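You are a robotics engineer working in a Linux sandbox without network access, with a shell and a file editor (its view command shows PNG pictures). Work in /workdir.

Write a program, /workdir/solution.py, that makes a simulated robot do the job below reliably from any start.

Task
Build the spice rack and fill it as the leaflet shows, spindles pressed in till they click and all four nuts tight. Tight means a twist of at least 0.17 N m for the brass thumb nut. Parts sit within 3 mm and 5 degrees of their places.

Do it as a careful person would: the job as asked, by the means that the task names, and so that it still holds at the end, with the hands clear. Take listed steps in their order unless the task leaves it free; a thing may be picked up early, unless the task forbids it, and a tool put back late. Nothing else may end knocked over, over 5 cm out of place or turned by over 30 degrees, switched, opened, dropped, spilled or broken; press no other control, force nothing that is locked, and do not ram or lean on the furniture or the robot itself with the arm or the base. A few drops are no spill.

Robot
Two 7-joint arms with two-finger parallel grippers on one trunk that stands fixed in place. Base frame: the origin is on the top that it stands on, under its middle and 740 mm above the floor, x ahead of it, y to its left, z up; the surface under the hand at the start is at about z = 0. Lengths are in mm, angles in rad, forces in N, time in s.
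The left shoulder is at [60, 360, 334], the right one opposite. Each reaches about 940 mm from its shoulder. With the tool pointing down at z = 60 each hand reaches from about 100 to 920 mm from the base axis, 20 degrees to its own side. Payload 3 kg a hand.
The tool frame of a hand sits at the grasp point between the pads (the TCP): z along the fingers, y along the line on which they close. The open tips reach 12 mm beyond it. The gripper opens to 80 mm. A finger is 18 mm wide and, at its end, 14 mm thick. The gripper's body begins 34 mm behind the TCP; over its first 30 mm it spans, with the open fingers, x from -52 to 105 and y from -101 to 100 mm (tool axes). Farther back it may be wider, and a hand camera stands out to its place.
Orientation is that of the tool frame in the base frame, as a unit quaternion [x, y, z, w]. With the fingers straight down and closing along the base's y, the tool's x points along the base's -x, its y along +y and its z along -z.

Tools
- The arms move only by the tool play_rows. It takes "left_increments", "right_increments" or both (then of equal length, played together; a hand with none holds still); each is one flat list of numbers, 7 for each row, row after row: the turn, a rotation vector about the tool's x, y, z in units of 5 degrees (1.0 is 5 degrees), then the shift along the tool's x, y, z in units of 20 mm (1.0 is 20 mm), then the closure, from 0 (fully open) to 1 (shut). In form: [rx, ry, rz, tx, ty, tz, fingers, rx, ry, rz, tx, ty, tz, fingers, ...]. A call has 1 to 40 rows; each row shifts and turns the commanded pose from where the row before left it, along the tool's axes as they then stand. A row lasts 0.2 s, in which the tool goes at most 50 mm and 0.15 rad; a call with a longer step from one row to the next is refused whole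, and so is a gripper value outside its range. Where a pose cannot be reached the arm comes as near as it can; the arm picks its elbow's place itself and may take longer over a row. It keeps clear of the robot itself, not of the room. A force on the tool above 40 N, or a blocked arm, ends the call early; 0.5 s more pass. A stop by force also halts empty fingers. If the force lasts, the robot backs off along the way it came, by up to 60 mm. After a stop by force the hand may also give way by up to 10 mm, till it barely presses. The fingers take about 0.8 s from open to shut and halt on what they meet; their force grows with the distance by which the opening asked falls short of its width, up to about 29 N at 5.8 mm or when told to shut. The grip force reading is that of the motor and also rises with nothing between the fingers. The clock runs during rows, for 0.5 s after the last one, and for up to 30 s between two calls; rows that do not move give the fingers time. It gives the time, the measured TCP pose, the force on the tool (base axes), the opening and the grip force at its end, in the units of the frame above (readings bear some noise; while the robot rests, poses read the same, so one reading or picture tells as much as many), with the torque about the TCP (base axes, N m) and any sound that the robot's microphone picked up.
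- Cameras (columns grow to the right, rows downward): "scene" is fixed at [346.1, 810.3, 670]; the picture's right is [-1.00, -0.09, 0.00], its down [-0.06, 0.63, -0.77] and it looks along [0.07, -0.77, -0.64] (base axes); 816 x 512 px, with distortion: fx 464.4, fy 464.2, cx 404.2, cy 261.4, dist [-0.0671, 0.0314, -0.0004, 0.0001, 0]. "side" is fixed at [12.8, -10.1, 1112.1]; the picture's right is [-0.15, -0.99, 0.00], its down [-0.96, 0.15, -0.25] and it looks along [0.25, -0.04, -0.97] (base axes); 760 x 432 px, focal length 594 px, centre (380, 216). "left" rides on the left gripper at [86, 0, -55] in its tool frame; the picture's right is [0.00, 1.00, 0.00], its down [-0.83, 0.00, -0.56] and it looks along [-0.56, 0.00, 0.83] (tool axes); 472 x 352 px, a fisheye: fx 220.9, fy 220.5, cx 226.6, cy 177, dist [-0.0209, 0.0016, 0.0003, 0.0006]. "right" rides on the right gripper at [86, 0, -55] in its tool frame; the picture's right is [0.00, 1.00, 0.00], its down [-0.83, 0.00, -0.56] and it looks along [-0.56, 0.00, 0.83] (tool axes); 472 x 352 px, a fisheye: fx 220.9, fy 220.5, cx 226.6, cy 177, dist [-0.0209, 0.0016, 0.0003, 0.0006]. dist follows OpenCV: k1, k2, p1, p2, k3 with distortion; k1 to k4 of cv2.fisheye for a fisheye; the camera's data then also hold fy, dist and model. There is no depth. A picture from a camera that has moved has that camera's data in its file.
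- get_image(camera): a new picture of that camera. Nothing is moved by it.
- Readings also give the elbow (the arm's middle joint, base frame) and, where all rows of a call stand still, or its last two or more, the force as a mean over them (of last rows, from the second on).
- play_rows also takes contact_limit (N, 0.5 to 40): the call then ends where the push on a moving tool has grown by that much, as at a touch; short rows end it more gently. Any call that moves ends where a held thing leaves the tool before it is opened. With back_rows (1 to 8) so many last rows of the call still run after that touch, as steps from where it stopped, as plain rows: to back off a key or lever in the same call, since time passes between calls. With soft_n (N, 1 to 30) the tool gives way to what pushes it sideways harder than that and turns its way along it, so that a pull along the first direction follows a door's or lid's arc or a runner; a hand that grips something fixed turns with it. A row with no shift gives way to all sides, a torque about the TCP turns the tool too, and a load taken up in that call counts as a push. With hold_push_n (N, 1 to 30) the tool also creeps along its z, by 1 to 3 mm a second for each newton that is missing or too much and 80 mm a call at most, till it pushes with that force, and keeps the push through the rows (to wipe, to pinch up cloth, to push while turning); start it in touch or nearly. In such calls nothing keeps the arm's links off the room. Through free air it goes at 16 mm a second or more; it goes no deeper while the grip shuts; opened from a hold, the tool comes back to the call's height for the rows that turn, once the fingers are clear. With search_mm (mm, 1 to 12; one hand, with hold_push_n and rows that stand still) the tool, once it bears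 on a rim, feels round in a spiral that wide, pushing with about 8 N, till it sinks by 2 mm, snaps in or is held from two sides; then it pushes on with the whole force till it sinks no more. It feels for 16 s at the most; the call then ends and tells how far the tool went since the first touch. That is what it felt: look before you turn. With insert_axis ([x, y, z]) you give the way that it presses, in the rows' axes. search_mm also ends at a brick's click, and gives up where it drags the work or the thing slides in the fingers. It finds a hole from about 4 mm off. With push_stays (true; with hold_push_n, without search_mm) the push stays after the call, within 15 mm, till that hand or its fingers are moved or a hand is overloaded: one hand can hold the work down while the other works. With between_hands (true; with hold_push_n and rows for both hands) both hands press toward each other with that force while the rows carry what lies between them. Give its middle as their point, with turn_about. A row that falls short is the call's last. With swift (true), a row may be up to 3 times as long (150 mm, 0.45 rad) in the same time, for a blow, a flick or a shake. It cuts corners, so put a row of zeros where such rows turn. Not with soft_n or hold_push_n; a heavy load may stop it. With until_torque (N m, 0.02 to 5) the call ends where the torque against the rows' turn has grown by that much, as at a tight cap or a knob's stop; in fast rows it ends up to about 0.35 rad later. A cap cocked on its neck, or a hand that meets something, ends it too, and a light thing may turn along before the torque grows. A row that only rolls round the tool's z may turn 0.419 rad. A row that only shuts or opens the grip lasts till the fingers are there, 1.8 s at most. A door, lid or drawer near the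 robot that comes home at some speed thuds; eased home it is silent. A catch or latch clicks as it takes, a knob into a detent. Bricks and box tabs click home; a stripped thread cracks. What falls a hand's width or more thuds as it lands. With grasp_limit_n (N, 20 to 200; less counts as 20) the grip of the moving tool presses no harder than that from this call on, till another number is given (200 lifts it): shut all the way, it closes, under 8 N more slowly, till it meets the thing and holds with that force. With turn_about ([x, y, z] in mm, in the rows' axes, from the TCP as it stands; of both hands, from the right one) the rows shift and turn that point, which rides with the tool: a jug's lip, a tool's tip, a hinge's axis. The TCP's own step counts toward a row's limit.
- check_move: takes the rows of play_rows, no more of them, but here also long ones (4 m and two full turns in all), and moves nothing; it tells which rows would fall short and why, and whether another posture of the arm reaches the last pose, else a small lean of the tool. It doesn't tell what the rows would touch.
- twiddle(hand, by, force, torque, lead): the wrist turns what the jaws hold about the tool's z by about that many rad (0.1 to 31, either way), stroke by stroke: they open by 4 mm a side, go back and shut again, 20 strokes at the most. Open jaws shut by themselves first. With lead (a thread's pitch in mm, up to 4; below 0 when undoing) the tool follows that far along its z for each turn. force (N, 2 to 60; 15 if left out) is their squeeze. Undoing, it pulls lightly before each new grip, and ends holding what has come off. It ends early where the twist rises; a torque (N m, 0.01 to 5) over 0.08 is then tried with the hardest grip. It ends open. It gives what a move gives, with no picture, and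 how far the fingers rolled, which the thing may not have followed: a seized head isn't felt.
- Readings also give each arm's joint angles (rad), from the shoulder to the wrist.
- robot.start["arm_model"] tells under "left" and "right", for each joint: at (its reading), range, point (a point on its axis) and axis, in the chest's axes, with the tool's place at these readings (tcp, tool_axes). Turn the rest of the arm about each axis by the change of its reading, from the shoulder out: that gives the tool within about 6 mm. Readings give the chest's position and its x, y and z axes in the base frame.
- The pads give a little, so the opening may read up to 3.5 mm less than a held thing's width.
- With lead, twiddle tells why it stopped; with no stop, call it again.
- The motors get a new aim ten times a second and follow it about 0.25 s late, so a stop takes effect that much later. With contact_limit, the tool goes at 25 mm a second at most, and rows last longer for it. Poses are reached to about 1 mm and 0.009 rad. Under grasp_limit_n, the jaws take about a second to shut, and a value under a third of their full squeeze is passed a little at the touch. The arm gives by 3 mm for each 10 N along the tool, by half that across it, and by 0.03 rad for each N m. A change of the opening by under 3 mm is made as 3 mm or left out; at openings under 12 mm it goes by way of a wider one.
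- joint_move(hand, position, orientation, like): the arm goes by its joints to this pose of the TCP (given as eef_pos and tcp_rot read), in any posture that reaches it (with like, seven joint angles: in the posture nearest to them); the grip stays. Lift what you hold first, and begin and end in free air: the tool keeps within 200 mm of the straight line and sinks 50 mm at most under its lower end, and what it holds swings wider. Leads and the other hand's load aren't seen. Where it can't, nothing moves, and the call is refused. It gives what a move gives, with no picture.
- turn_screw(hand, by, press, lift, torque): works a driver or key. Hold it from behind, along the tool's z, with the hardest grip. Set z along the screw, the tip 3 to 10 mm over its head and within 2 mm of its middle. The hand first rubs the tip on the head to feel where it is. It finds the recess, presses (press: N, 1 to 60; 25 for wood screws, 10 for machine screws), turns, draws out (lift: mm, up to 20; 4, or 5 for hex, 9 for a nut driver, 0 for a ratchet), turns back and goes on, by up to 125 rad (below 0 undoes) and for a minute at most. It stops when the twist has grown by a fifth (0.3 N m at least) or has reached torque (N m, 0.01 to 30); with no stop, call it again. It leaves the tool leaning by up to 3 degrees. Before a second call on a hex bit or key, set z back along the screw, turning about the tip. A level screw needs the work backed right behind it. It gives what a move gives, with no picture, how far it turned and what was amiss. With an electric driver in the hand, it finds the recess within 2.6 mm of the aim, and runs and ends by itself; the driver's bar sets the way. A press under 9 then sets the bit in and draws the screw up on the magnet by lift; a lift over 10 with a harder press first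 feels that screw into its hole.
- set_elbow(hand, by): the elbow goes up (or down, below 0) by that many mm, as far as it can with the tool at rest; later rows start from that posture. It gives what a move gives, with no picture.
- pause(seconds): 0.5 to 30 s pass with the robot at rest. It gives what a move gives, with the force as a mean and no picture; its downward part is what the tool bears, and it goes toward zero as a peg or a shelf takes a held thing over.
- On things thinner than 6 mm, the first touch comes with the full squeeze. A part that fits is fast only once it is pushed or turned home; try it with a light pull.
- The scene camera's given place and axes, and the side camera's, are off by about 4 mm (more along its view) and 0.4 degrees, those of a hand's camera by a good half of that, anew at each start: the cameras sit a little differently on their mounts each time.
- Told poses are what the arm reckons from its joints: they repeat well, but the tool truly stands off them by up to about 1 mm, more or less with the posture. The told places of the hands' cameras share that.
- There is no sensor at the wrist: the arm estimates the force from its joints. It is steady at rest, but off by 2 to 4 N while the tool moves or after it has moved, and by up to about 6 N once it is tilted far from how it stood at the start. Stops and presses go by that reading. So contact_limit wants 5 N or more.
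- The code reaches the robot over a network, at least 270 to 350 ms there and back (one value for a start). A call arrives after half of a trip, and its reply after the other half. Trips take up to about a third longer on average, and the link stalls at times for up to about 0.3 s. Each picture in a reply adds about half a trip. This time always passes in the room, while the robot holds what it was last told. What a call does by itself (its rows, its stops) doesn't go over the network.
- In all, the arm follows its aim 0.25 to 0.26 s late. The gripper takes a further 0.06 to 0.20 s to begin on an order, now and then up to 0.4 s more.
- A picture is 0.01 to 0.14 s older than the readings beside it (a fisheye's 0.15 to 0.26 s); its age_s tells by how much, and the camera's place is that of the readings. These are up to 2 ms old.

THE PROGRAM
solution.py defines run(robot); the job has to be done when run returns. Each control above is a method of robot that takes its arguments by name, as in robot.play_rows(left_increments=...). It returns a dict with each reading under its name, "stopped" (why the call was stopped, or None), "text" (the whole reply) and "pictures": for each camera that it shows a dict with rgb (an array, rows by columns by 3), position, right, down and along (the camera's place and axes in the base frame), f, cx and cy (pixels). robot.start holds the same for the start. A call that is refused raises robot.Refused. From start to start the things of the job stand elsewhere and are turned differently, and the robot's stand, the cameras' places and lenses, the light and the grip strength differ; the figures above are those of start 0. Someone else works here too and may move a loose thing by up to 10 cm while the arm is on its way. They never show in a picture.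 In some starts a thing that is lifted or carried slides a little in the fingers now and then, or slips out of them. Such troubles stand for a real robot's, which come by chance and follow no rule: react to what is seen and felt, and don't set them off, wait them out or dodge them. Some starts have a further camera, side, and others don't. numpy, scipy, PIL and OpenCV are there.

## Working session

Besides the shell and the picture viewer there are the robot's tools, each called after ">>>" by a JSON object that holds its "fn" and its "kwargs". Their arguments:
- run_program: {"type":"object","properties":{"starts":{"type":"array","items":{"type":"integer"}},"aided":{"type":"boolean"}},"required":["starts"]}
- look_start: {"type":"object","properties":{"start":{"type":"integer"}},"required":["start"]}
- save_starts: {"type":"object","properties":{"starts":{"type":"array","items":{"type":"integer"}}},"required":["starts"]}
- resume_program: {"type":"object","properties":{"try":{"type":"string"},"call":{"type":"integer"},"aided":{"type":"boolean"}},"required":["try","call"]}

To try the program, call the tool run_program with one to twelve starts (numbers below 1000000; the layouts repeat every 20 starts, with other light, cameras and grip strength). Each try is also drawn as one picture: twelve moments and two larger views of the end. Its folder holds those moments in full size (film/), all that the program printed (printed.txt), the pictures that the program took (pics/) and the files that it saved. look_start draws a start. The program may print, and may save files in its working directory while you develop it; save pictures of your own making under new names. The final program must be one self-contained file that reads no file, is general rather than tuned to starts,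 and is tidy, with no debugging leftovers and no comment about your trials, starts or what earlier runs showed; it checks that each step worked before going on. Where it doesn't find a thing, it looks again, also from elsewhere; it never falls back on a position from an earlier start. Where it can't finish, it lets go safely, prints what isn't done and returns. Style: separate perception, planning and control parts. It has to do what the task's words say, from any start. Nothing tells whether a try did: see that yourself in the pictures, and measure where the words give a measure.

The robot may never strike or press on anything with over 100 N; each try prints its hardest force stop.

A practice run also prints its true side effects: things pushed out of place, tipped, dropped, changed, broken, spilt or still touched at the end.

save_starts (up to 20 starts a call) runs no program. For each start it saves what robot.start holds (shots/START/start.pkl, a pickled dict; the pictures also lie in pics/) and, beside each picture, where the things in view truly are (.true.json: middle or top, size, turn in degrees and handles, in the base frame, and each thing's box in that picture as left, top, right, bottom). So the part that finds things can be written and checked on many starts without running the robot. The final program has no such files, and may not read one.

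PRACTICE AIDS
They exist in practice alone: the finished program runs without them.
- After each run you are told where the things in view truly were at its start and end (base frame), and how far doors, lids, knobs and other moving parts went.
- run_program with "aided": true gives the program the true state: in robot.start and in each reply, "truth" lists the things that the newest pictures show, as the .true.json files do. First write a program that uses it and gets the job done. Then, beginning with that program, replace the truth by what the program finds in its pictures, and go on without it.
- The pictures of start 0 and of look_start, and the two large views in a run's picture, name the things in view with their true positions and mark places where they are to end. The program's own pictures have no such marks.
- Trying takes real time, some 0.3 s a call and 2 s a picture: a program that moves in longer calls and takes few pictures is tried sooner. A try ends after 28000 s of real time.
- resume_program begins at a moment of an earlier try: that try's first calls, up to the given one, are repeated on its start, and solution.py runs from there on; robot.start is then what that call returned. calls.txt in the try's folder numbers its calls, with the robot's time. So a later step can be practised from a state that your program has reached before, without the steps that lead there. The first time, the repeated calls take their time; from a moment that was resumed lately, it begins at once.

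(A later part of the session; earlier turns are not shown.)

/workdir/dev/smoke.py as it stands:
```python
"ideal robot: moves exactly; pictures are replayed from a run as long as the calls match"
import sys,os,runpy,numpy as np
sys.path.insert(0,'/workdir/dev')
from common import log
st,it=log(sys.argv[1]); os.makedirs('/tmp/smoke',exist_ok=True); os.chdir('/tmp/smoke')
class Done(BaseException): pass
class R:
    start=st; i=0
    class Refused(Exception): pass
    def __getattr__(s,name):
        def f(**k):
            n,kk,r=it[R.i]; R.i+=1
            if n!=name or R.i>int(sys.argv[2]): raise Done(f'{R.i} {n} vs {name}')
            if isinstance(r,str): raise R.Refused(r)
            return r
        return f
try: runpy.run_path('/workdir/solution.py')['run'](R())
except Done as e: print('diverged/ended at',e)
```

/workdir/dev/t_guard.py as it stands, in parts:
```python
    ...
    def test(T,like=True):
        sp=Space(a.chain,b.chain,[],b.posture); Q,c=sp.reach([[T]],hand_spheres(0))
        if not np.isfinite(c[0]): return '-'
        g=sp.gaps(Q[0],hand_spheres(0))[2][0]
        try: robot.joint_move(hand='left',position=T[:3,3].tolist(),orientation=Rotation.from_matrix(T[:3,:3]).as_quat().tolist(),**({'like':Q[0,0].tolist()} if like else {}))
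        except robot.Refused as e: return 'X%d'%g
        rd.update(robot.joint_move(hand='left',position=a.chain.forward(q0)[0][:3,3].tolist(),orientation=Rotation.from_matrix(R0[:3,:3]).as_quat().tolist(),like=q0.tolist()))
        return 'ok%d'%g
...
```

>>> {"fn": "run_program", "kwargs": {"starts": [20,21,22,23,24,26,27,28,29,30,31,32], "aided": true}}

```text
start 20: the program ran to its end; ended at 583 s after 230 calls; force stops 0; side effects: sr spindle2 is still touched; picture: runs/022_start20/film.png
truly, at the start (base frame, mm): rack shelf board middle [252.0, -32.0, 45.0], turned -9.0 degrees; end board middle [244.0, 220.0, 25.0], turned 98.0 degrees; end board middle [356.0, -181.0, 25.0], turned -16.0 degrees; bored rail middle [462.0, 412.0, 5.0], turned -168.0 degrees; grooved rail middle [365.0, 300.0, 5.0], turned 14.0 degrees; back board middle [288.0, -383.0, 46.0], turned 14.0 degrees; paprika jar middle [472.0, -438.0, 46.0], turned -28.0 degrees; turmeric jar middle [189.0, 154.0, 46.0], turned 121.0 degrees; oregano jar middle [385.0, -507.0, 46.0], turned 46.0 degrees; pepper jar middle [412.0, -283.0, 46.0], turned -167.0 degrees; gallery spindle middle [228.0, -348.0, 40.0], turned -76.0 degrees; gallery spindle middle [277.0, -336.0, 40.0], turned -76.0 degrees; gallery spindle middle [326.0, -325.0, 40.0], turned -76.0 degrees; brass thumb nut middle [365.0, 78.0, 9.0], turned 70.0 degrees; brass thumb nut middle [433.0, 57.0, 9.0], turned -80.0 degrees; brass thumb nut middle [195.0, 93.0, 9.0], turned 92.0 degrees
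truly, at the end (base frame, mm): rack shelf board middle [330.0, -5.0, 45.0], turned -28.0 degrees; end board middle [244.0, 220.0, 25.0], turned 98.0 degrees; end board middle [356.0, -181.0, 25.0], turned -16.0 degrees; bored rail middle [462.0, 412.0, 5.0], turned -168.0 degrees; grooved rail middle [365.0, 300.0, 5.0], turned 14.0 degrees; back board middle [310.0, -38.0, 48.0], turned 152.0 degrees; paprika jar middle [472.0, -438.0, 46.0], turned -28.0 degrees; turmeric jar middle [189.0, 154.0, 46.0], turned 121.0 degrees; oregano jar middle [385.0, -507.0, 46.0], turned 46.0 degrees; pepper jar middle [412.0, -283.0, 46.0], turned -167.0 degrees; gallery spindle middle [228.0, -348.0, 40.0], turned -76.0 degrees; gallery spindle middle [277.0, -336.0, 40.0], turned -76.0 degrees; gallery spindle middle [420.0, 595.0, 653.0], turned -74.0 degrees; brass thumb nut middle [365.0, 78.0, 9.0], turned 70.0 degrees; brass thumb nut middle [433.0, 57.0, 9.0], turned -80.0 degrees; brass thumb nut middle [195.0, 93.0, 9.0], turned 92.0 degrees
[92] SETBACK the back board did not go in
[103] SETBACK the back board did not go in
[114] SETBACK the back board did not go in
[125] SETBACK the back board did not go in
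[160] SETBACK the spindle did not click
[171] SETBACK the spindle did not click
[182] SETBACK the spindle did not click
[188] SETBACK the shelf has been moved
[197] SETBACK the spindle did not go in
[208] SETBACK the spindle did not click
[217] SETBACK the spindle did not go in
[226] SETBACK the spindle did not go in
Stopped, because the spindle did not go in.
Not done: spindle, spindle, spindle, end board, end board, grooved rail, bored rail, nut, nut, nut, nut, red jar, yellow jar, green jar, black jar
calls 230 sim 583 real 697 cpu 91

start 21: the program ran to its end; ended at 365 s after 180 calls; force stops 0; side effects: none; picture: runs/022_start21/film.png
truly, at the start (base frame, mm): rack shelf board middle [236.0, -206.0, 45.0], turned -90.0 degrees; end board middle [97.0, -175.0, 25.0], turned -1.0 degrees; end board middle [365.0, -592.0, 25.0], turned -43.0 degrees; bored rail middle [179.0, 85.0, 5.0], turned 11.0 degrees; grooved rail middle [294.0, 257.0, 5.0], turned -17.0 degrees; back board middle [257.0, -465.0, 46.0], turned 18.0 degrees; paprika jar middle [257.0, -568.0, 46.0], turned 47.0 degrees; turmeric jar middle [336.0, -113.0, 46.0], turned -57.0 degrees; pepper jar middle [352.0, -251.0, 46.0], turned -14.0 degrees; gallery spindle middle [194.0, -436.0, 40.0], turned -72.0 degrees; gallery spindle middle [242.0, -420.0, 40.0], turned -72.0 degrees; gallery spindle middle [289.0, -404.0, 40.0], turned -72.0 degrees; brass thumb nut middle [135.0, -96.0, 9.0], turned -52.0 degrees; brass thumb nut middle [345.0, -48.0, 9.0], turned 26.0 degrees; brass thumb nut middle [134.0, -48.0, 9.0], turned -106.0 degrees; brass thumb nut middle [423.0, 74.0, 9.0], turned -162.0 degrees
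truly, at the end (base frame, mm): rack shelf board middle [500.0, 260.0, 45.0], turned -60.0 degrees; end board middle [97.0, -175.0, 25.0], turned -1.0 degrees; end board middle [365.0, -592.0, 25.0], turned -43.0 degrees; bored rail middle [179.0, 85.0, 5.0], turned 11.0 degrees; grooved rail middle [294.0, 257.0, 5.0], turned -17.0 degrees; back board middle [257.0, -465.0, 46.0], turned 18.0 degrees; paprika jar middle [257.0, -568.0, 46.0], turned 47.0 degrees; turmeric jar middle [336.0, -113.0, 46.0], turned -57.0 degrees; pepper jar middle [352.0, -251.0, 46.0], turned -14.0 degrees; gallery spindle middle [194.0, -436.0, 40.0], turned -72.0 degrees; gallery spindle middle [242.0, -420.0, 40.0], turned -72.0 degrees; gallery spindle middle [289.0, -404.0, 40.0], turned -72.0 degrees; brass thumb nut middle [135.0, -96.0, 9.0], turned -52.0 degrees; brass thumb nut middle [345.0, -48.0, 9.0], turned 26.0 degrees; brass thumb nut middle [134.0, -48.0, 9.0], turned -106.0 degrees; brass thumb nut middle [423.0, 74.0, 9.0], turned -162.0 degrees
[35] SETBACK the black jar is not where it was
[114] SETBACK the jaws did not close on the back board
[124] SETBACK the jaws did not close on the back board
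[134] SETBACK the jaws did not close on the back board
[144] SETBACK the jaws did not close on the back board
[154] SETBACK the jaws did not close on the back board
[164] SETBACK the jaws did not close on the back board
[174] SETBACK the jaws did not close on the back board
Stopped, because the jaws did not close on the back board.
Not done: back board, spindle, spindle, spindle, end board, end board, grooved rail, bored rail, nut, nut, nut, nut, red jar, yellow jar, green jar, black jar
calls 180 sim 365 real 559 cpu 97

start 22: the program ran to its end; ended at 457 s after 168 calls; force stops 0; side effects: sr back is still touched; picture: runs/022_start22/film.png
truly, at the start (base frame, mm): rack shelf board middle [186.0, 98.0, 45.0], turned -180.0 degrees; end board middle [214.0, -2.0, 25.0], turned 59.0 degrees; end board middle [173.0, -273.0, 25.0], turned 63.0 degrees; bored rail middle [409.0, 372.0, 5.0], turned 5.0 degrees; grooved rail middle [262.0, 425.0, 5.0], turned -2.0 degrees; back board middle [434.0, -198.0, 46.0], turned -3.0 degrees; paprika jar middle [321.0, -406.0, 46.0], turned 77.0 degrees; turmeric jar middle [409.0, 93.0, 46.0], turned 24.0 degrees; oregano jar middle [104.0, -123.0, 46.0], turned -143.0 degrees; pepper jar middle [379.0, -11.0, 46.0], turned 8.0 degrees; gallery spindle middle [386.0, -148.0, 40.0], turned -93.0 degrees; gallery spindle middle [436.0, -150.0, 40.0], turned -93.0 degrees; gallery spindle middle [486.0, -153.0, 40.0], turned -93.0 degrees; brass thumb nut middle [193.0, 365.0, 9.0], turned 172.0 degrees; brass thumb nut middle [347.0, 492.0, 9.0], turned 9.0 degrees; brass thumb nut middle [386.0, 315.0, 9.0], turned -89.0 degrees
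truly, at the end (base frame, mm): rack shelf board middle [320.0, 141.0, 45.0], turned 61.0 degrees; end board middle [214.0, -2.0, 25.0], turned 59.0 degrees; end board middle [173.0, -273.0, 25.0], turned 63.0 degrees; bored rail middle [409.0, 372.0, 5.0], turned 5.0 degrees; grooved rail middle [262.0, 425.0, 5.0], turned -2.0 degrees; back board middle [462.0, -588.0, 649.0], turned -167.0 degrees; paprika jar middle [321.0, -406.0, 46.0], turned 77.0 degrees; turmeric jar middle [409.0, 93.0, 46.0], turned 24.0 degrees; oregano jar middle [104.0, -123.0, 46.0], turned -143.0 degrees; pepper jar middle [379.0, -11.0, 46.0], turned 8.0 degrees; gallery spindle middle [386.0, -148.0, 40.0], turned -93.0 degrees; gallery spindle middle [436.0, -150.0, 40.0], turned -93.0 degrees; gallery spindle middle [486.0, -153.0, 40.0], turned -93.0 degrees; brass thumb nut middle [193.0, 365.0, 9.0], turned 172.0 degrees; brass thumb nut middle [347.0, 492.0, 9.0], turned 9.0 degrees; brass thumb nut middle [386.0, 315.0, 9.0], turned -89.0 degrees
[97] SETBACK the back board did not go in
[108] SETBACK the back board did not go in
[119] SETBACK the back board did not go in
[130] SETBACK the back board did not go in
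[141] SETBACK the back board did not go in
[152] SETBACK the back board did not go in
[163] SETBACK the back board did not go in
Stopped, because the back board did not go in.
Not done: back board, spindle, spindle, spindle, end board, end board, grooved rail, bored rail, nut, nut, nut, nut, red jar, yellow jar, green jar, black jar
calls 168 sim 457 real 606 cpu 70

start 23: the program ran to its end; ended at 553 s after 223 calls; force stops 0; side effects: sr spindle2 is still touched; picture: runs/022_start23/film.png
truly, at the start (base frame, mm): rack shelf board middle [365.0, -299.0, 45.0], turned 172.0 degrees; end board middle [428.0, -149.0, 25.0], turned 153.0 degrees; end board middle [216.0, -172.0, 25.0], turned 70.0 degrees; bored rail middle [282.0, 204.0, 5.0], turned 1.0 degrees; grooved rail middle [335.0, 351.0, 5.0], turned 36.0 degrees; back board middle [257.0, -522.0, 46.0], turned -12.0 degrees; paprika jar middle [234.0, -676.0, 46.0], turned -51.0 degrees; turmeric jar middle [415.0, 47.0, 46.0], turned -130.0 degrees; oregano jar middle [511.0, -554.0, 46.0], turned 21.0 degrees; pepper jar middle [60.0, -222.0, 46.0], turned -139.0 degrees; gallery spindle middle [218.0, -465.0, 40.0], turned -102.0 degrees; gallery spindle middle [267.0, -475.0, 40.0], turned -102.0 degrees; gallery spindle middle [316.0, -485.0, 40.0], turned -102.0 degrees; brass thumb nut middle [445.0, -51.0, 9.0], turned 140.0 degrees; brass thumb nut middle [332.0, -39.0, 9.0], turned 120.0 degrees; brass thumb nut middle [179.0, 35.0, 9.0], turned -169.0 degrees
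truly, at the end (base frame, mm): rack shelf board middle [486.0, -359.0, 45.0], turned 122.0 degrees; end board middle [428.0, -149.0, 25.0], turned 153.0 degrees; end board middle [216.0, -172.0, 25.0], turned 70.0 degrees; bored rail middle [282.0, 204.0, 5.0], turned 1.0 degrees; grooved rail middle [335.0, 351.0, 5.0], turned 36.0 degrees; back board middle [520.0, -340.0, 48.0], turned -57.0 degrees; paprika jar middle [234.0, -676.0, 46.0], turned -51.0 degrees; turmeric jar middle [415.0, 47.0, 46.0], turned -130.0 degrees; oregano jar middle [511.0, -554.0, 46.0], turned 21.0 degrees; pepper jar middle [60.0, -222.0, 46.0], turned -139.0 degrees; gallery spindle middle [218.0, -465.0, 40.0], turned -102.0 degrees; gallery spindle middle [267.0, -475.0, 40.0], turned -102.0 degrees; gallery spindle middle [404.0, -598.0, 652.0], turned -69.0 degrees; brass thumb nut middle [445.0, -51.0, 9.0], turned 140.0 degrees; brass thumb nut middle [332.0, -39.0, 9.0], turned 120.0 degrees; brass thumb nut middle [179.0, 35.0, 9.0], turned -169.0 degrees
[90] SETBACK the back board did not go in
[101] SETBACK the back board did not go in
[112] SETBACK the back board did not go in
[124] SETBACK the back board did not go in
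[160] SETBACK the spindle did not click
[171] SETBACK the spindle did not click
[182] SETBACK the spindle did not click
[191] SETBACK the spindle did not go in
[202] SETBACK the spindle did not click
[211] SETBACK the spindle did not go in
[220] SETBACK the spindle did not go in
Stopped, because the spindle did not go in.
Not done: spindle, spindle, spindle, end board, end board, grooved rail, bored rail, nut, nut, nut, nut, red jar, yellow jar, green jar, black jar
calls 223 sim 553 real 714 cpu 95

start 24: the program ran to its end; ended at 1649 s after 451 calls; force stops 0; side effects: none; picture: runs/022_start24/film.png
truly, at the start (base frame, mm): rack shelf board middle [304.0, -96.0, 45.0], turned -97.0 degrees; end board middle [509.0, 217.0, 25.0], turned 92.0 degrees; end board middle [485.0, 57.0, 25.0], turned 1.0 degrees; bored rail middle [386.0, 352.0, 5.0], turned 86.0 degrees; grooved rail middle [190.0, 126.0, 5.0], turned -83.0 degrees; back board middle [337.0, -347.0, 46.0], turned -14.0 degrees; paprika jar middle [404.0, -457.0, 46.0], turned 158.0 degrees; turmeric jar middle [474.0, 335.0, 46.0], turned 47.0 degrees; oregano jar middle [120.0, -505.0, 46.0], turned -172.0 degrees; pepper jar middle [143.0, -231.0, 46.0], turned -143.0 degrees; gallery spindle middle [300.0, -289.0, 40.0], turned -104.0 degrees; gallery spindle middle [349.0, -301.0, 40.0], turned -104.0 degrees; gallery spindle middle [397.0, -312.0, 40.0], turned -104.0 degrees; brass thumb nut middle [435.0, 139.0, 9.0], turned 143.0 degrees; brass thumb nut middle [330.0, 133.0, 9.0], turned 73.0 degrees; brass thumb nut middle [110.0, 164.0, 9.0], turned -152.0 degrees
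truly, at the end (base frame, mm): rack shelf board middle [297.0, -92.0, 45.0], turned -102.0 degrees; end board middle [322.0, 32.0, 43.0], turned 78.0 degrees; end board middle [270.0, -217.0, 43.0], turned -102.0 degrees; bored rail middle [259.0, -84.0, 73.0], turned 78.0 degrees; grooved rail middle [334.0, -100.0, 73.0], turned -102.0 degrees; back board middle [334.0, -99.0, 42.0], turned 78.0 degrees; paprika jar middle [314.0, -9.0, 56.0], turned -169.0 degrees; turmeric jar middle [303.0, -64.0, 56.0], turned -52.0 degrees; oregano jar middle [291.0, -120.0, 56.0], turned -170.0 degrees; pepper jar middle [279.0, -175.0, 56.0], turned 70.0 degrees; gallery spindle middle [271.0, -29.0, 42.0], turned -177.0 degrees; gallery spindle middle [259.0, -84.0, 42.0], turned -101.0 degrees; gallery spindle middle [248.0, -139.0, 42.0], turned -132.0 degrees; brass thumb nut middle [308.0, -224.0, 86.0], turned 118.0 degrees; brass thumb nut middle [285.0, 40.0, 86.0], turned 76.0 degrees; brass thumb nut middle [360.0, 25.0, 86.0], turned -13.0 degrees
[238] SETBACK the black jar has been moved
[285] SETBACK the nut did not come tight
[356] SETBACK the black jar has been moved
The rack is built and filled.
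calls 451 sim 1649 real 1741 cpu 200

start 26: the program ran to its end; ended at 749 s after 306 calls; force stops 1, the hardest at 92 N; side effects: none; picture: runs/022_start26/film.png
truly, at the start (base frame, mm): rack shelf board middle [351.0, 147.0, 45.0], turned 98.0 degrees; end board middle [202.0, 270.0, 25.0], turned 106.0 degrees; end board middle [112.0, 61.0, 25.0], turned -44.0 degrees; bored rail middle [305.0, 568.0, 5.0], turned 4.0 degrees; grooved rail middle [95.0, 490.0, 5.0], turned 178.0 degrees; back board middle [406.0, -136.0, 46.0], turned 22.0 degrees; paprika jar middle [156.0, -236.0, 46.0], turned -146.0 degrees; turmeric jar middle [440.0, 425.0, 46.0], turned 176.0 degrees; oregano jar middle [478.0, -257.0, 46.0], turned -76.0 degrees; pepper jar middle [70.0, -135.0, 46.0], turned -69.0 degrees; gallery spindle middle [342.0, -109.0, 40.0], turned -68.0 degrees; gallery spindle middle [389.0, -91.0, 40.0], turned -68.0 degrees; gallery spindle middle [435.0, -73.0, 40.0], turned -68.0 degrees; brass thumb nut middle [160.0, 416.0, 9.0], turned 154.0 degrees; brass thumb nut middle [136.0, 546.0, 9.0], turned -29.0 degrees; brass thumb nut middle [452.0, 236.0, 9.0], turned -140.0 degrees
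truly, at the end (base frame, mm): rack shelf board middle [352.0, 153.0, 45.0], turned 99.0 degrees; end board middle [373.0, 28.0, 43.0], turned -80.0 degrees; end board middle [332.0, 278.0, 43.0], turned -81.0 degrees; bored rail middle [390.0, 159.0, 73.0], turned 99.0 degrees; grooved rail middle [315.0, 146.0, 73.0], turned 99.0 degrees; back board middle [315.0, 146.0, 42.0], turned -81.0 degrees; paprika jar middle [156.0, -236.0, 46.0], turned -146.0 degrees; turmeric jar middle [440.0, 425.0, 46.0], turned 176.0 degrees; oregano jar middle [478.0, -257.0, 46.0], turned -76.0 degrees; pepper jar middle [70.0, -135.0, 46.0], turned -69.0 degrees; gallery spindle middle [381.0, 214.0, 42.0], turned -50.0 degrees; gallery spindle middle [390.0, 159.0, 42.0], turned -35.0 degrees; gallery spindle middle [399.0, 104.0, 42.0], turned -141.0 degrees; brass thumb nut middle [160.0, 416.0, 9.0], turned 154.0 degrees; brass thumb nut middle [136.0, 546.0, 9.0], turned -29.0 degrees; brass thumb nut middle [452.0, 236.0, 9.0], turned -140.0 degrees
[131] SETBACK the black jar has been moved
[135] SETBACK the black jar has been moved
[160] SETBACK the black jar is not where it was
[246] SETBACK the left arm was stopped on its way: stopped (left hand): the arm was blocked (arm near the robo
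[302] SETBACK the right arm was stopped on its way: stopped (right hand): the force on the tool passed its lim
[302] SETBACK the right arm finds no way
[302] SETBACK the right arm finds no way
[302] SETBACK the right arm finds no way
[302] SETBACK the right arm finds no way
[302] SETBACK the right arm finds no way
[302] SETBACK the right arm finds no way
Stopped, because the right arm finds no way.
Not done: nut, nut, nut, nut, red jar, yellow jar, green jar, black jar
calls 306 sim 749 real 894 cpu 293

start 27: the program ran to its end; ended at 213 s after 72 calls; force stops 0; side effects: none; picture: runs/022_start27/film.png
truly, at the start (base frame, mm): rack shelf board middle [269.0, 144.0, 45.0], turned -92.0 degrees; end board middle [380.0, 255.0, 25.0], turned -144.0 degrees; end board middle [98.0, 85.0, 25.0], turned -44.0 degrees; bored rail middle [526.0, 432.0, 5.0], turned 16.0 degrees; grooved rail middle [334.0, 575.0, 5.0], turned 170.0 degrees; back board middle [414.0, -118.0, 46.0], turned 30.0 degrees; paprika jar middle [318.0, -274.0, 46.0], turned 84.0 degrees; turmeric jar middle [521.0, 327.0, 46.0], turned 127.0 degrees; oregano jar middle [509.0, -246.0, 46.0], turned 140.0 degrees; pepper jar middle [215.0, -160.0, 46.0], turned 116.0 degrees; gallery spindle middle [347.0, -101.0, 40.0], turned -60.0 degrees; gallery spindle middle [390.0, -76.0, 40.0], turned -60.0 degrees; gallery spindle middle [434.0, -51.0, 40.0], turned -60.0 degrees; brass thumb nut middle [172.0, 240.0, 9.0], turned -52.0 degrees; brass thumb nut middle [321.0, 427.0, 9.0], turned 14.0 degrees; brass thumb nut middle [381.0, 107.0, 9.0], turned 127.0 degrees
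truly, at the end (base frame, mm): rack shelf board middle [269.0, 144.0, 45.0], turned -92.0 degrees; end board middle [380.0, 255.0, 25.0], turned -144.0 degrees; end board middle [98.0, 85.0, 25.0], turned -44.0 degrees; bored rail middle [526.0, 432.0, 5.0], turned 16.0 degrees; grooved rail middle [334.0, 575.0, 5.0], turned 170.0 degrees; back board middle [414.0, -118.0, 46.0], turned 30.0 degrees; paprika jar middle [318.0, -274.0, 46.0], turned 84.0 degrees; turmeric jar middle [521.0, 327.0, 46.0], turned 127.0 degrees; oregano jar middle [509.0, -246.0, 46.0], turned 140.0 degrees; pepper jar middle [215.0, -160.0, 46.0], turned 116.0 degrees; gallery spindle middle [347.0, -101.0, 40.0], turned -60.0 degrees; gallery spindle middle [390.0, -76.0, 40.0], turned -60.0 degrees; gallery spindle middle [434.0, -51.0, 40.0], turned -60.0 degrees; brass thumb nut middle [172.0, 240.0, 9.0], turned -52.0 degrees; brass thumb nut middle [321.0, 427.0, 9.0], turned 14.0 degrees; brass thumb nut middle [381.0, 107.0, 9.0], turned 127.0 degrees
[59] SETBACK the left arm was stopped on its way: out of reach
[66] SETBACK the left arm was stopped on its way: out of reach
[67] SETBACK the left arm finds no way
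[67] SETBACK the left arm finds no way
[67] SETBACK the left arm finds no way
[67] SETBACK the left arm finds no way
[67] SETBACK the left arm finds no way
Stopped, because the left arm finds no way.
Not done: back board, spindle, spindle, spindle, end board, end board, grooved rail, bored rail, nut, nut, nut, nut, red jar, yellow jar, green jar, black jar
calls 72 sim 213 real 570 cpu 145

start 28: the program ran to its end; ended at 512 s after 228 calls; force stops 0; side effects: none; picture: runs/022_start28/film.png
truly, at the start (base frame, mm): rack shelf board middle [307.0, -143.0, 45.0], turned -97.0 degrees; end board middle [177.0, -103.0, 25.0], turned 133.0 degrees; end board middle [247.0, -399.0, 25.0], turned 165.0 degrees; bored rail middle [268.0, 168.0, 5.0], turned 2.0 degrees; grooved rail middle [310.0, 317.0, 5.0], turned 172.0 degrees; back board middle [428.0, -478.0, 46.0], turned 12.0 degrees; paprika jar middle [102.0, -617.0, 46.0], turned 56.0 degrees; turmeric jar middle [437.0, -91.0, 46.0], turned 157.0 degrees; oregano jar middle [185.0, -528.0, 46.0], turned 84.0 degrees; pepper jar middle [348.0, -350.0, 46.0], turned 70.0 degrees; gallery spindle middle [369.0, -441.0, 40.0], turned -78.0 degrees; gallery spindle middle [418.0, -431.0, 40.0], turned -78.0 degrees; gallery spindle middle [467.0, -420.0, 40.0], turned -78.0 degrees; brass thumb nut middle [315.0, 58.0, 9.0], turned 28.0 degrees; brass thumb nut middle [359.0, 104.0, 9.0], turned 11.0 degrees; brass thumb nut middle [259.0, 89.0, 9.0], turned 72.0 degrees
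truly, at the end (base frame, mm): rack shelf board middle [306.0, -143.0, 45.0], turned -96.0 degrees; end board middle [291.0, -269.0, 43.0], turned 84.0 degrees; end board middle [247.0, -399.0, 25.0], turned 165.0 degrees; bored rail middle [268.0, 168.0, 5.0], turned 2.0 degrees; grooved rail middle [310.0, 317.0, 5.0], turned 172.0 degrees; back board middle [343.0, -147.0, 42.0], turned 83.0 degrees; paprika jar middle [102.0, -617.0, 46.0], turned 56.0 degrees; turmeric jar middle [437.0, -91.0, 46.0], turned 157.0 degrees; oregano jar middle [185.0, -528.0, 46.0], turned 84.0 degrees; pepper jar middle [348.0, -350.0, 46.0], turned 70.0 degrees; gallery spindle middle [262.0, -194.0, 42.0], turned -36.0 degrees; gallery spindle middle [268.0, -139.0, 42.0], turned 8.0 degrees; gallery spindle middle [274.0, -83.0, 42.0], turned 23.0 degrees; brass thumb nut middle [315.0, 58.0, 9.0], turned 28.0 degrees; brass thumb nut middle [359.0, 104.0, 9.0], turned 11.0 degrees; brass thumb nut middle [259.0, 89.0, 9.0], turned 72.0 degrees
[172] SETBACK the right arm was stopped on its way: out of reach
[184] SETBACK the right arm was stopped on its way: out of reach
[193] SETBACK the right arm was stopped on its way: out of reach
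[200] SETBACK the right arm was stopped on its way: out of reach
[208] SETBACK the right arm was stopped on its way: out of reach
[215] SETBACK the right arm was stopped on its way: out of reach
[222] SETBACK the right arm was stopped on its way: out of reach
Stopped, because the right arm was stopped on its way: out of reach.
Not done: end board, grooved rail, bored rail, nut, nut, nut, nut, red jar, yellow jar, green jar, black jar
calls 228 sim 512 real 616 cpu 113

start 29: the program ran to its end; ended at 508 s after 210 calls; force stops 0; side effects: none; picture: runs/022_start29/film.png
truly, at the start (base frame, mm): rack shelf board middle [279.0, -217.0, 45.0], turned -84.0 degrees; end board middle [420.0, -272.0, 25.0], turned -71.0 degrees; end board middle [407.0, -405.0, 25.0], turned 160.0 degrees; bored rail middle [291.0, 142.0, 5.0], turned -12.0 degrees; grooved rail middle [410.0, 270.0, 5.0], turned 174.0 degrees; back board middle [297.0, -568.0, 46.0], turned -10.0 degrees; paprika jar middle [122.0, -681.0, 46.0], turned -152.0 degrees; turmeric jar middle [221.0, -16.0, 46.0], turned -37.0 degrees; oregano jar middle [91.0, -507.0, 46.0], turned 34.0 degrees; pepper jar middle [289.0, -430.0, 46.0], turned 149.0 degrees; gallery spindle middle [256.0, -512.0, 40.0], turned -100.0 degrees; gallery spindle middle [306.0, -521.0, 40.0], turned -100.0 degrees; gallery spindle middle [355.0, -530.0, 40.0], turned -100.0 degrees; brass thumb nut middle [145.0, -123.0, 9.0], turned 28.0 degrees; brass thumb nut middle [509.0, -7.0, 9.0], turned 35.0 degrees; brass thumb nut middle [55.0, 98.0, 9.0], turned -72.0 degrees
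truly, at the end (base frame, mm): rack shelf board middle [412.0, -79.0, 45.0], turned 95.0 degrees; end board middle [420.0, -272.0, 25.0], turned -71.0 degrees; end board middle [407.0, -405.0, 25.0], turned 160.0 degrees; bored rail middle [291.0, 142.0, 5.0], turned -12.0 degrees; grooved rail middle [410.0, 270.0, 5.0], turned 174.0 degrees; back board middle [450.0, -76.0, 48.0], turned 93.0 degrees; paprika jar middle [122.0, -681.0, 46.0], turned -152.0 degrees; turmeric jar middle [221.0, -16.0, 46.0], turned -37.0 degrees; oregano jar middle [91.0, -507.0, 46.0], turned 34.0 degrees; pepper jar middle [289.0, -430.0, 46.0], turned 149.0 degrees; gallery spindle middle [256.0, -512.0, 40.0], turned -100.0 degrees; gallery spindle middle [306.0, -521.0, 40.0], turned -100.0 degrees; gallery spindle middle [412.0, -38.0, 22.0], turned 142.0 degrees; brass thumb nut middle [145.0, -123.0, 9.0], turned 28.0 degrees; brass thumb nut middle [280.0, -120.0, 9.0], turned -173.0 degrees; brass thumb nut middle [55.0, 98.0, 9.0], turned -72.0 degrees
[111] SETBACK the back board did not go in
[122] SETBACK the back board did not go in
[133] SETBACK the back board did not go in
[167] SETBACK the spindle did not click
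[177] SETBACK the spindle did not go in
[181] SETBACK the right arm was stopped on its way: stopped (right hand): the held thing left the tool; the co
[181] SETBACK the spindle slipped out of the jaws
ench.take_stock(views, wanted)
    ~~~~~~~~~~~~~~~~~~~~~^^^^^^^^^^^^^^^
  File "solution.py", line 1959, in take_stock
    def take_stock(self, views, w): stock(self, views, w); keep(self, 'stock', views)
                                    ~~~~~^^^^^^^^^^^^^^^^
  File "solution.py", line 701, in take_stock
    self._spot(thing, search, (4, 2, 2))
    ~~~~~~~~~~^^^^^^^^^^^^^^^^^^^^^^^^^^
  File "solution.py", line 711, in _spot
    offers = search.candidates(self.outline(thing), 3, np.pi / 2, yaw_of(before))
  File "solution.py", line 589, in candidates
    ground = self.footprints(solids[0].colour, 2, np.max(spans))
                             ~~~~~~^^^
IndexError: list index out of range

calls 210 sim 507 real 620 cpu 75

start 30: the program ran to its end; ended at 1710 s after 584 calls; force stops 0; side effects: none; picture: runs/022_start30/film.png
truly, at the start (base frame, mm): rack shelf board middle [244.0, -202.0, 45.0], turned 169.0 degrees; end board middle [339.0, -61.0, 25.0], turned -95.0 degrees; end board middle [401.0, -347.0, 25.0], turned 92.0 degrees; bored rail middle [492.0, 29.0, 5.0], turned -92.0 degrees; grooved rail middle [394.0, 120.0, 5.0], turned 81.0 degrees; back board middle [408.0, -490.0, 46.0], turned 0.0 degrees; paprika jar middle [344.0, -657.0, 46.0], turned 138.0 degrees; turmeric jar middle [361.0, 337.0, 46.0], turned -4.0 degrees; oregano jar middle [198.0, -405.0, 46.0], turned 152.0 degrees; pepper jar middle [184.0, -547.0, 46.0], turned 105.0 degrees; gallery spindle middle [358.0, -442.0, 40.0], turned -90.0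 degrees; gallery spindle middle [408.0, -442.0, 40.0], turned -90.0 degrees; gallery spindle middle [458.0, -442.0, 40.0], turned -90.0 degrees; brass thumb nut middle [162.0, -7.0, 9.0], turned 60.0 degrees; brass thumb nut middle [219.0, 1.0, 9.0], turned -15.0 degrees; brass thumb nut middle [220.0, 90.0, 9.0], turned -18.0 degrees
truly, at the end (base frame, mm): rack shelf board middle [357.0, -215.0, 45.0], turned 178.0 degrees; end board middle [230.0, -210.0, 43.0], turned -2.0 degrees; end board middle [484.0, -220.0, 43.0], turned -2.0 degrees; bored rail middle [358.0, -177.0, 73.0], turned 178.0 degrees; grooved rail middle [356.0, -253.0, 73.0], turned -2.0 degrees; back board middle [356.0, -253.0, 42.0], turned -2.0 degrees; paprika jar middle [441.0, -218.0, 56.0], turned -180.0 degrees; turmeric jar middle [385.0, -215.0, 56.0], turned -50.0 degrees; oregano jar middle [329.0, -213.0, 56.0], turned -60.0 degrees; pepper jar middle [273.0, -211.0, 56.0], turned -164.0 degrees; gallery spindle middle [302.0, -175.0, 42.0], turned -35.0 degrees; gallery spindle middle [358.0, -177.0, 42.0], turned -49.0 degrees; gallery spindle middle [414.0, -179.0, 42.0], turned -62.0 degrees; brass thumb nut middle [231.0, -172.0, 86.0], turned 90.0 degrees; brass thumb nut middle [485.0, -182.0, 86.0], turned -31.0 degrees; brass thumb nut middle [229.0, -248.0, 92.0], turned 130.0 degrees
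[118] SETBACK the black jar is not where it was
[172] SETBACK the black jar is not where it was
[205] SETBACK the black jar is not where it was
[358] SETBACK the right arm was stopped on its way: out of reach
[373] SETBACK the turning was stopped: the wrist has no room to roll
The rack is built and filled.
calls 584 sim 1710 real 1641 cpu 194

start 31: the program ran to its end; ended at 560 s after 248 calls; force stops 0; side effects: sr spindle2 is still touched; picture: runs/022_start31/film.png
truly, at the start (base frame, mm): rack shelf board middle [187.0, 107.0, 45.0], turned -6.0 degrees; end board middle [226.0, 303.0, 25.0], turned 103.0 degrees; end board middle [374.0, -78.0, 25.0], turned 112.0 degrees; bored rail middle [476.0, 397.0, 5.0], turned 3.0 degrees; grooved rail middle [345.0, 503.0, 5.0], turned -23.0 degrees; back board middle [358.0, -224.0, 46.0], turned -12.0 degrees; paprika jar middle [221.0, -19.0, 46.0], turned 47.0 degrees; turmeric jar middle [327.0, 298.0, 46.0], turned -154.0 degrees; oregano jar middle [193.0, -337.0, 46.0], turned -147.0 degrees; pepper jar middle [197.0, -218.0, 46.0], turned -155.0 degrees; gallery spindle middle [319.0, -167.0, 40.0], turned -102.0 degrees; gallery spindle middle [368.0, -177.0, 40.0], turned -102.0 degrees; gallery spindle middle [417.0, -187.0, 40.0], turned -102.0 degrees; brass thumb nut middle [194.0, 364.0, 9.0], turned -47.0 degrees; brass thumb nut middle [523.0, 456.0, 9.0], turned -61.0 degrees; brass thumb nut middle [281.0, 377.0, 9.0], turned 173.0 degrees
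truly, at the end (base frame, mm): rack shelf board middle [488.0, -383.0, 45.0], turned -152.0 degrees; end board middle [226.0, 303.0, 25.0], turned 103.0 degrees; end board middle [374.0, -78.0, 25.0], turned 112.0 degrees; bored rail middle [476.0, 397.0, 5.0], turned 3.0 degrees; grooved rail middle [345.0, 503.0, 5.0], turned -23.0 degrees; back board middle [471.0, -348.0, 48.0], turned 27.0 degrees; paprika jar middle [221.0, -19.0, 46.0], turned 47.0 degrees; turmeric jar middle [327.0, 298.0, 46.0], turned -154.0 degrees; oregano jar middle [193.0, -337.0, 46.0], turned -147.0 degrees; pepper jar middle [197.0, -218.0, 46.0], turned -155.0 degrees; gallery spindle middle [319.0, -167.0, 40.0], turned -102.0 degrees; gallery spindle middle [368.0, -177.0, 40.0], turned -102.0 degrees; gallery spindle middle [412.0, -597.0, 654.0], turned 73.0 degrees; brass thumb nut middle [194.0, 364.0, 9.0], turned -47.0 degrees; brass thumb nut middle [523.0, 456.0, 9.0], turned -61.0 degrees; brass thumb nut middle [281.0, 377.0, 9.0], turned 173.0 degrees
[101] SETBACK the back board did not go in
[112] SETBACK the back board did not go in
[118] SETBACK the black jar is not where it was
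[164] SETBACK the black jar has been moved
[179] SETBACK the black jar has been moved
[190] SETBACK the spindle did not click
[201] SETBACK the spindle did not click
[212] SETBACK the spindle did not click
[221] SETBACK the spindle did not go in
[230] SETBACK the spindle did not go in
[237] SETBACK the spindle did not go in
[245] SETBACK the spindle did not go in
Stopped, because the spindle did not go in.
Not done: spindle, spindle, spindle, end board, end board, grooved rail, bored rail, nut, nut, nut, nut, red jar, yellow jar, green jar, black jar
calls 248 sim 559 real 655 cpu 83

start 32: the program ran to its end; ended at 1503 s after 484 calls; force stops 0; side effects: none; picture: runs/022_start32/film.png
truly, at the start (base frame, mm): rack shelf board middle [288.0, 40.0, 45.0], turned -90.0 degrees; end board middle [285.0, 238.0, 25.0], turned -117.0 degrees; end board middle [420.0, -11.0, 25.0], turned -97.0 degrees; bored rail middle [340.0, 399.0, 5.0], turned -2.0 degrees; grooved rail middle [337.0, 510.0, 5.0], turned -17.0 degrees; back board middle [379.0, -265.0, 46.0], turned 33.0 degrees; paprika jar middle [211.0, -249.0, 46.0], turned -89.0 degrees; turmeric jar middle [121.0, 91.0, 46.0], turned -156.0 degrees; oregano jar middle [193.0, -418.0, 46.0], turned -134.0 degrees; pepper jar middle [433.0, 103.0, 46.0], turned -3.0 degrees; gallery spindle middle [311.0, -252.0, 40.0], turned -57.0 degrees; gallery spindle middle [353.0, -225.0, 40.0], turned -57.0 degrees; gallery spindle middle [395.0, -197.0, 40.0], turned -57.0 degrees; brass thumb nut middle [395.0, 180.0, 9.0], turned -48.0 degrees; brass thumb nut middle [78.0, 229.0, 9.0], turned -154.0 degrees; brass thumb nut middle [281.0, 344.0, 9.0], turned 15.0 degrees
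truly, at the end (base frame, mm): rack shelf board middle [295.0, 42.0, 45.0], turned -93.0 degrees; end board middle [289.0, -85.0, 43.0], turned -93.0 degrees; end board middle [301.0, 169.0, 43.0], turned -93.0 degrees; bored rail middle [257.0, 44.0, 73.0], turned -93.0 degrees; grooved rail middle [333.0, 40.0, 73.0], turned 87.0 degrees; back board middle [333.0, 41.0, 42.0], turned -93.0 degrees; paprika jar middle [211.0, -249.0, 46.0], turned -89.0 degrees; turmeric jar middle [121.0, 91.0, 46.0], turned -156.0 degrees; oregano jar middle [193.0, -418.0, 46.0], turned -134.0 degrees; pepper jar middle [433.0, 103.0, 46.0], turned -3.0 degrees; gallery spindle middle [257.0, 44.0, 42.0], turned -17.0 degrees; gallery spindle middle [254.0, -12.0, 42.0], turned -18.0 degrees; gallery spindle middle [260.0, 100.0, 42.0], turned -18.0 degrees; brass thumb nut middle [263.0, 171.0, 86.0], turned 28.0 degrees; brass thumb nut middle [78.0, 229.0, 9.0], turned -154.0 degrees; brass thumb nut middle [251.0, -83.0, 86.0], turned 65.0 degrees
[289] SETBACK the nut did not come tight
[303] SETBACK the fingers met something above the nut
[311] SETBACK the fingers met something above the nut
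[319] SETBACK the fingers met something above the nut
[362] SETBACK the nut slipped out of the jaws
[406] SETBACK the nut slipped out of the jaws
[477] SETBACK the left arm was stopped on its way: out of reach
[478] SETBACK the left arm finds no way
[478] SETBACK the left arm finds no way
[478] SETBACK the left arm finds no way
[478] SETBACK the left arm finds no way
[478] SETBACK the left arm finds no way
[478] SETBACK the left arm finds no way
Stopped, because the left arm finds no way.
Not done: nut, red jar, yellow jar, green jar, black jar
calls 484 sim 1503 real 1534 cpu 241
```

```bash
cd /workdir
cd runs; echo "== TRUE held"; grep -h "TRUE held" 022_*/notes.txt | sed 's/.*held //' | python3 -c "
import sys,re,numpy as np
for l in sys.stdin:
    v=np.array(re.search(r'\[(.*)\]',l).group(1).split(),float); t=float(re.search(r'tilt (\S+)',l).group(1))
    if np.abs(v).max()>2 or t>1: print(l.strip())
" | sort | uniq | head -60; grep -h "TRUE held" 022_*/notes.txt | wc -l;  grep -c "grip " 022_*/notes.txt | tr '\n' ' '; grep "left the tool\|slipped" 022_*/notes.txt | cut -c1-150
```

```text
== TRUE held
back board [ 0.  -0.2 -3. ] tilt 0 yaw -0.1
back board [ 0.1  0.6 -2.2] tilt 0 yaw 0.9
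back board [ 0.2  1.2 -3.9] tilt 0 yaw 0.5
back board [-0.3  0.1 -3.2] tilt 0 yaw -0.1
black jar [2.1 0.8 0.1] tilt 0
bored rail [-0.3  0.1  3.1] tilt 4 yaw -0.2
bored rail [-0.4 -0.2  4.8] tilt 4 yaw 0.2
grooved rail [ 0.7 -0.8  3.8] tilt 3 yaw -0.4
spindle [  4.2  -0.4 -17.1] tilt 45
spindle [  4.5   0.3 -16.2] tilt 45
spindle [  4.6  -0.  -17. ] tilt 45
spindle [  5.    0.5 -16.8] tilt 45
spindle [ -2.6   0.5 -12.7] tilt 18
spindle [ -3.6   0.2 -16. ] tilt 29
spindle [ -3.8  -0.  -15.8] tilt 29
spindle [ -3.8  -0.5 -16.3] tilt 29
spindle [ -4.    0.1 -16.1] tilt 29
spindle [ 2.3  0.2 -5.7] tilt 7
spindle [ 4.2 -0.3 -8.9] tilt 16
spindle [-1.1 -0.1 -7.1] tilt 7
spindle [-12.6   0.4 -13.8] tilt 57
spindle [-12.6  -0.3 -13.8] tilt 57
spindle [-12.8  -0.4 -14.3] tilt 57
spindle [-13.   -0.1 -13.7] tilt 57
spindle [-13.4   0.  -13.6] tilt 57
spindle [-2.1  0.4 -4.4] tilt 8
spindle [-5.4 -0.2 -4.1] tilt 15
spindle [-8.3  0.4 -7. ] tilt 28
113
022_start20/notes.txt:3 022_start21/notes.txt:8 022_start22/notes.txt:2 022_start23/notes.txt:3 022_start24/notes.txt:16 022_start26/notes.txt:8 022_start27/notes.txt:0 022_start28/notes.txt:5 022_start29/notes.txt:4 022_start30/notes.txt:18 022_start31/notes.txt:3 022_start32/notes.txt:14 022_start29/notes.txt:[181 461s]     joint_move: heard: thud | stopped (right hand): the held thing left the tool; the commanded pose is now the measu
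022_start29/notes.txt:[181 461s] SETBACK the right arm was stopped on its way: stopped (right hand): the held thing left the tool; the commanded pose 
022_start29/notes.txt:[181 461s] SETBACK the spindle slipped out of the jaws
022_start32/notes.txt:[362 1054s]     play_rows: stopped in row 1 (left hand): the held thing left the tool; the commanded pose is now the measured on
022_start32/notes.txt:[362 1054s] SETBACK the nut slipped out of the jaws
022_start32/notes.txt:[405 1130s]     play_rows: stopped in row 4 (left hand): the held thing left the tool; the commanded pose is now the measured on
022_start32/notes.txt:[406 1131s] SETBACK the nut slipped out of the jaws
```

```bash
cd /workdir/runs; f(){ grep -v "spot " 022_start$1/notes.txt | awk -F'[][ ]' -v a=$2 -v b=$3 '$2>=a && $2<=b' | sed 's/the commanded pose is now the measured one//; s/(the readings are from after the stop)//' | cut -c1-${4:-190}; }; echo 26; f 26 236 247; f 26 284 302 260; echo 27; f 27 50 67 260 | uniq; echo 28; f 28 160 193 230
```

```text
26
[238 528s]   TRUE held end board [0.2 0.3 0.8] tilt 0 yaw 0.2
[238 528s]   load [-0.6  0.4  1.6 -0.4] doubt [0.6 1.  1. ] 0.39>1.00 n190
[238 528s]   TRUE shelf [-0.9 -0.2  0.5] tilt 0 yaw 0.1
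[240 533s]   down [ 0.8 -0.4 69.4]
[241 555s]     play_rows: the left tool went since the first touch: [-0.6, 0.5, -0.7]
[241 555s]   felt [-0.1 -0.1 -0.5]
[243 559s] grooved rail by left cost 4.5 tilt 0.2 x -85
[246 575s]     joint_move: stopped (left hand): the arm was blocked (arm near the robot's body); 
[246 575s] SETBACK the left arm was stopped on its way: stopped (left hand): the arm was blocked (arm near the robot's body); 
[246 575s] grooved rail by left cost 4.7 tilt 0.2 x -85
[293 682s]   TRUE held bored rail [ 0.3 -0.7  1.2] tilt 0 yaw 0.2
[293 682s]   load [-0.   0.3  1.4 -0.2] doubt [0.1 1.4 1.3] 0.84>1.00 n89
[293 682s]   TRUE shelf [-0.8  0.2  0.5] tilt 0 yaw -0.2
[295 689s]   down [0.3 0.1 0.5]
[297 691s] nut by right cost 3.5 tilt 0.0 x 0
[302 712s]     joint_move: stopped (right hand): the force on the tool passed its limit at 92 N ; 
[302 712s] SETBACK the right arm was stopped on its way: stopped (right hand): the force on the tool passed its limit at 92 N ; 
[302 712s] nut by right cost 4.0 tilt 0.0 x 0
[302 712s] SETBACK the right arm finds no way
[302 712s] nut by right cost 4.0 tilt 0.0 x 0
[302 712s] SETBACK the right arm finds no way
[302 712s] nut by right cost 4.0 tilt 0.0 x 0
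[302 712s] SETBACK the right arm finds no way
[302 712s] nut by right cost 4.0 tilt 0.0 x 0
[302 712s] SETBACK the right arm finds no way
[302 712s] nut by right cost 4.0 tilt 0.0 x 0
[302 712s] SETBACK the right arm finds no way
[302 712s] nut by right cost 4.0 tilt 0.0 x 0
[302 712s] SETBACK the right arm finds no way
27
[54 104s]   TRUE shelf [ 1.7 -0.2  0.5] tilt 0 yaw 0.0
[54 104s] calibrated left [-0.9  0.1 -2.8 -0.2 -0.   0.  -0.2] 0.93
[54 104s] groove -0.76 holes [-0.01  0.64]
[54 104s] hardship 2.8
[54 104s] nut by left cost 2.7 tilt 0.1 x 0 to [460. 140.]
[58 143s] REFUSED joint_move it found no way there; nothing moved
[59 146s]     play_rows: left hand out of reach, approached as far as the arm can: row 7 (row 7: the arm would meet the robot's body; short by 11.0 mm and 0.035 rad)
[59 146s] SETBACK the left arm was stopped on its way: out of reach
[60 147s]     play_rows: left hand out of reach, approached as far as the arm can: row 4 (row 4: joint 5 at its end (1 is at the shoulder); short by 13.0 mm and 0.0 rad)
[60 147s] nut by left cost 2.8 tilt 0.1 x 0 to [460. 140.]
[65 169s] REFUSED joint_move it found no way there; nothing moved
[66 171s]     play_rows: left hand out of reach, approached as far as the arm can: row 6 (row 6: the arm would meet the robot's body; short by 23.0 mm and 0.017 rad)
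[66 171s] SETBACK the left arm was stopped on its way: out of reach
[67 173s] nut by left cost 3.0 tilt 0.0 x 0 to [460.  60.]
[67 173s] SETBACK the left arm finds no way
[67 173s] nut by left cost 3.0 tilt 0.0 x 0 to [460.  60.]
[67 173s] SETBACK the left arm finds no way
[67 173s] nut by left cost 3.0 tilt 0.0 x 0 to [460.  60.]
[67 173s] SETBACK the left arm finds no way
[67 173s] nut by left cost 3.0 tilt 0.0 x 0 to [460.  60.]
[67 173s] SETBACK the left arm finds no way
[67 173s] nut by left cost 3.0 tilt 0.0 x 0 to [460.  60.]
[67 173s] SETBACK the left arm finds no way
28
[171 368s] REFUSED joint_move it found no way there; nothing moved
[172 372s]     play_rows: right hand out of reach, approached as far as the arm can: row 10 (row 10: the arm would meet the robot's body; short by 14.0 mm and 0.07 rad)
[172 372s] SETBACK the right arm was stopped on its way: out of reach
[173 373s] end board by right cost 4.9 tilt 0.1 x 0
[183 403s] REFUSED joint_move it found no way there; nothing moved
[184 405s]     play_rows: right hand out of reach, approached as far as the arm can: row 4 (row 4: the arm would meet the robot's body; short by 4.0 mm and 0.052 rad)
[184 405s] SETBACK the right arm was stopped on its way: out of reach
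[185 407s] end board by right cost 5.0 tilt 0.1 x 0
[192 428s] REFUSED joint_move it found no way there; nothing moved
[193 431s]     play_rows: right hand out of reach, approached as far as the arm can: row 7 (row 7: the arm would meet the robot's body; short by 15.0 mm and 0.017 rad)
[193 431s] SETBACK the right arm was stopped on its way: out of reach
```

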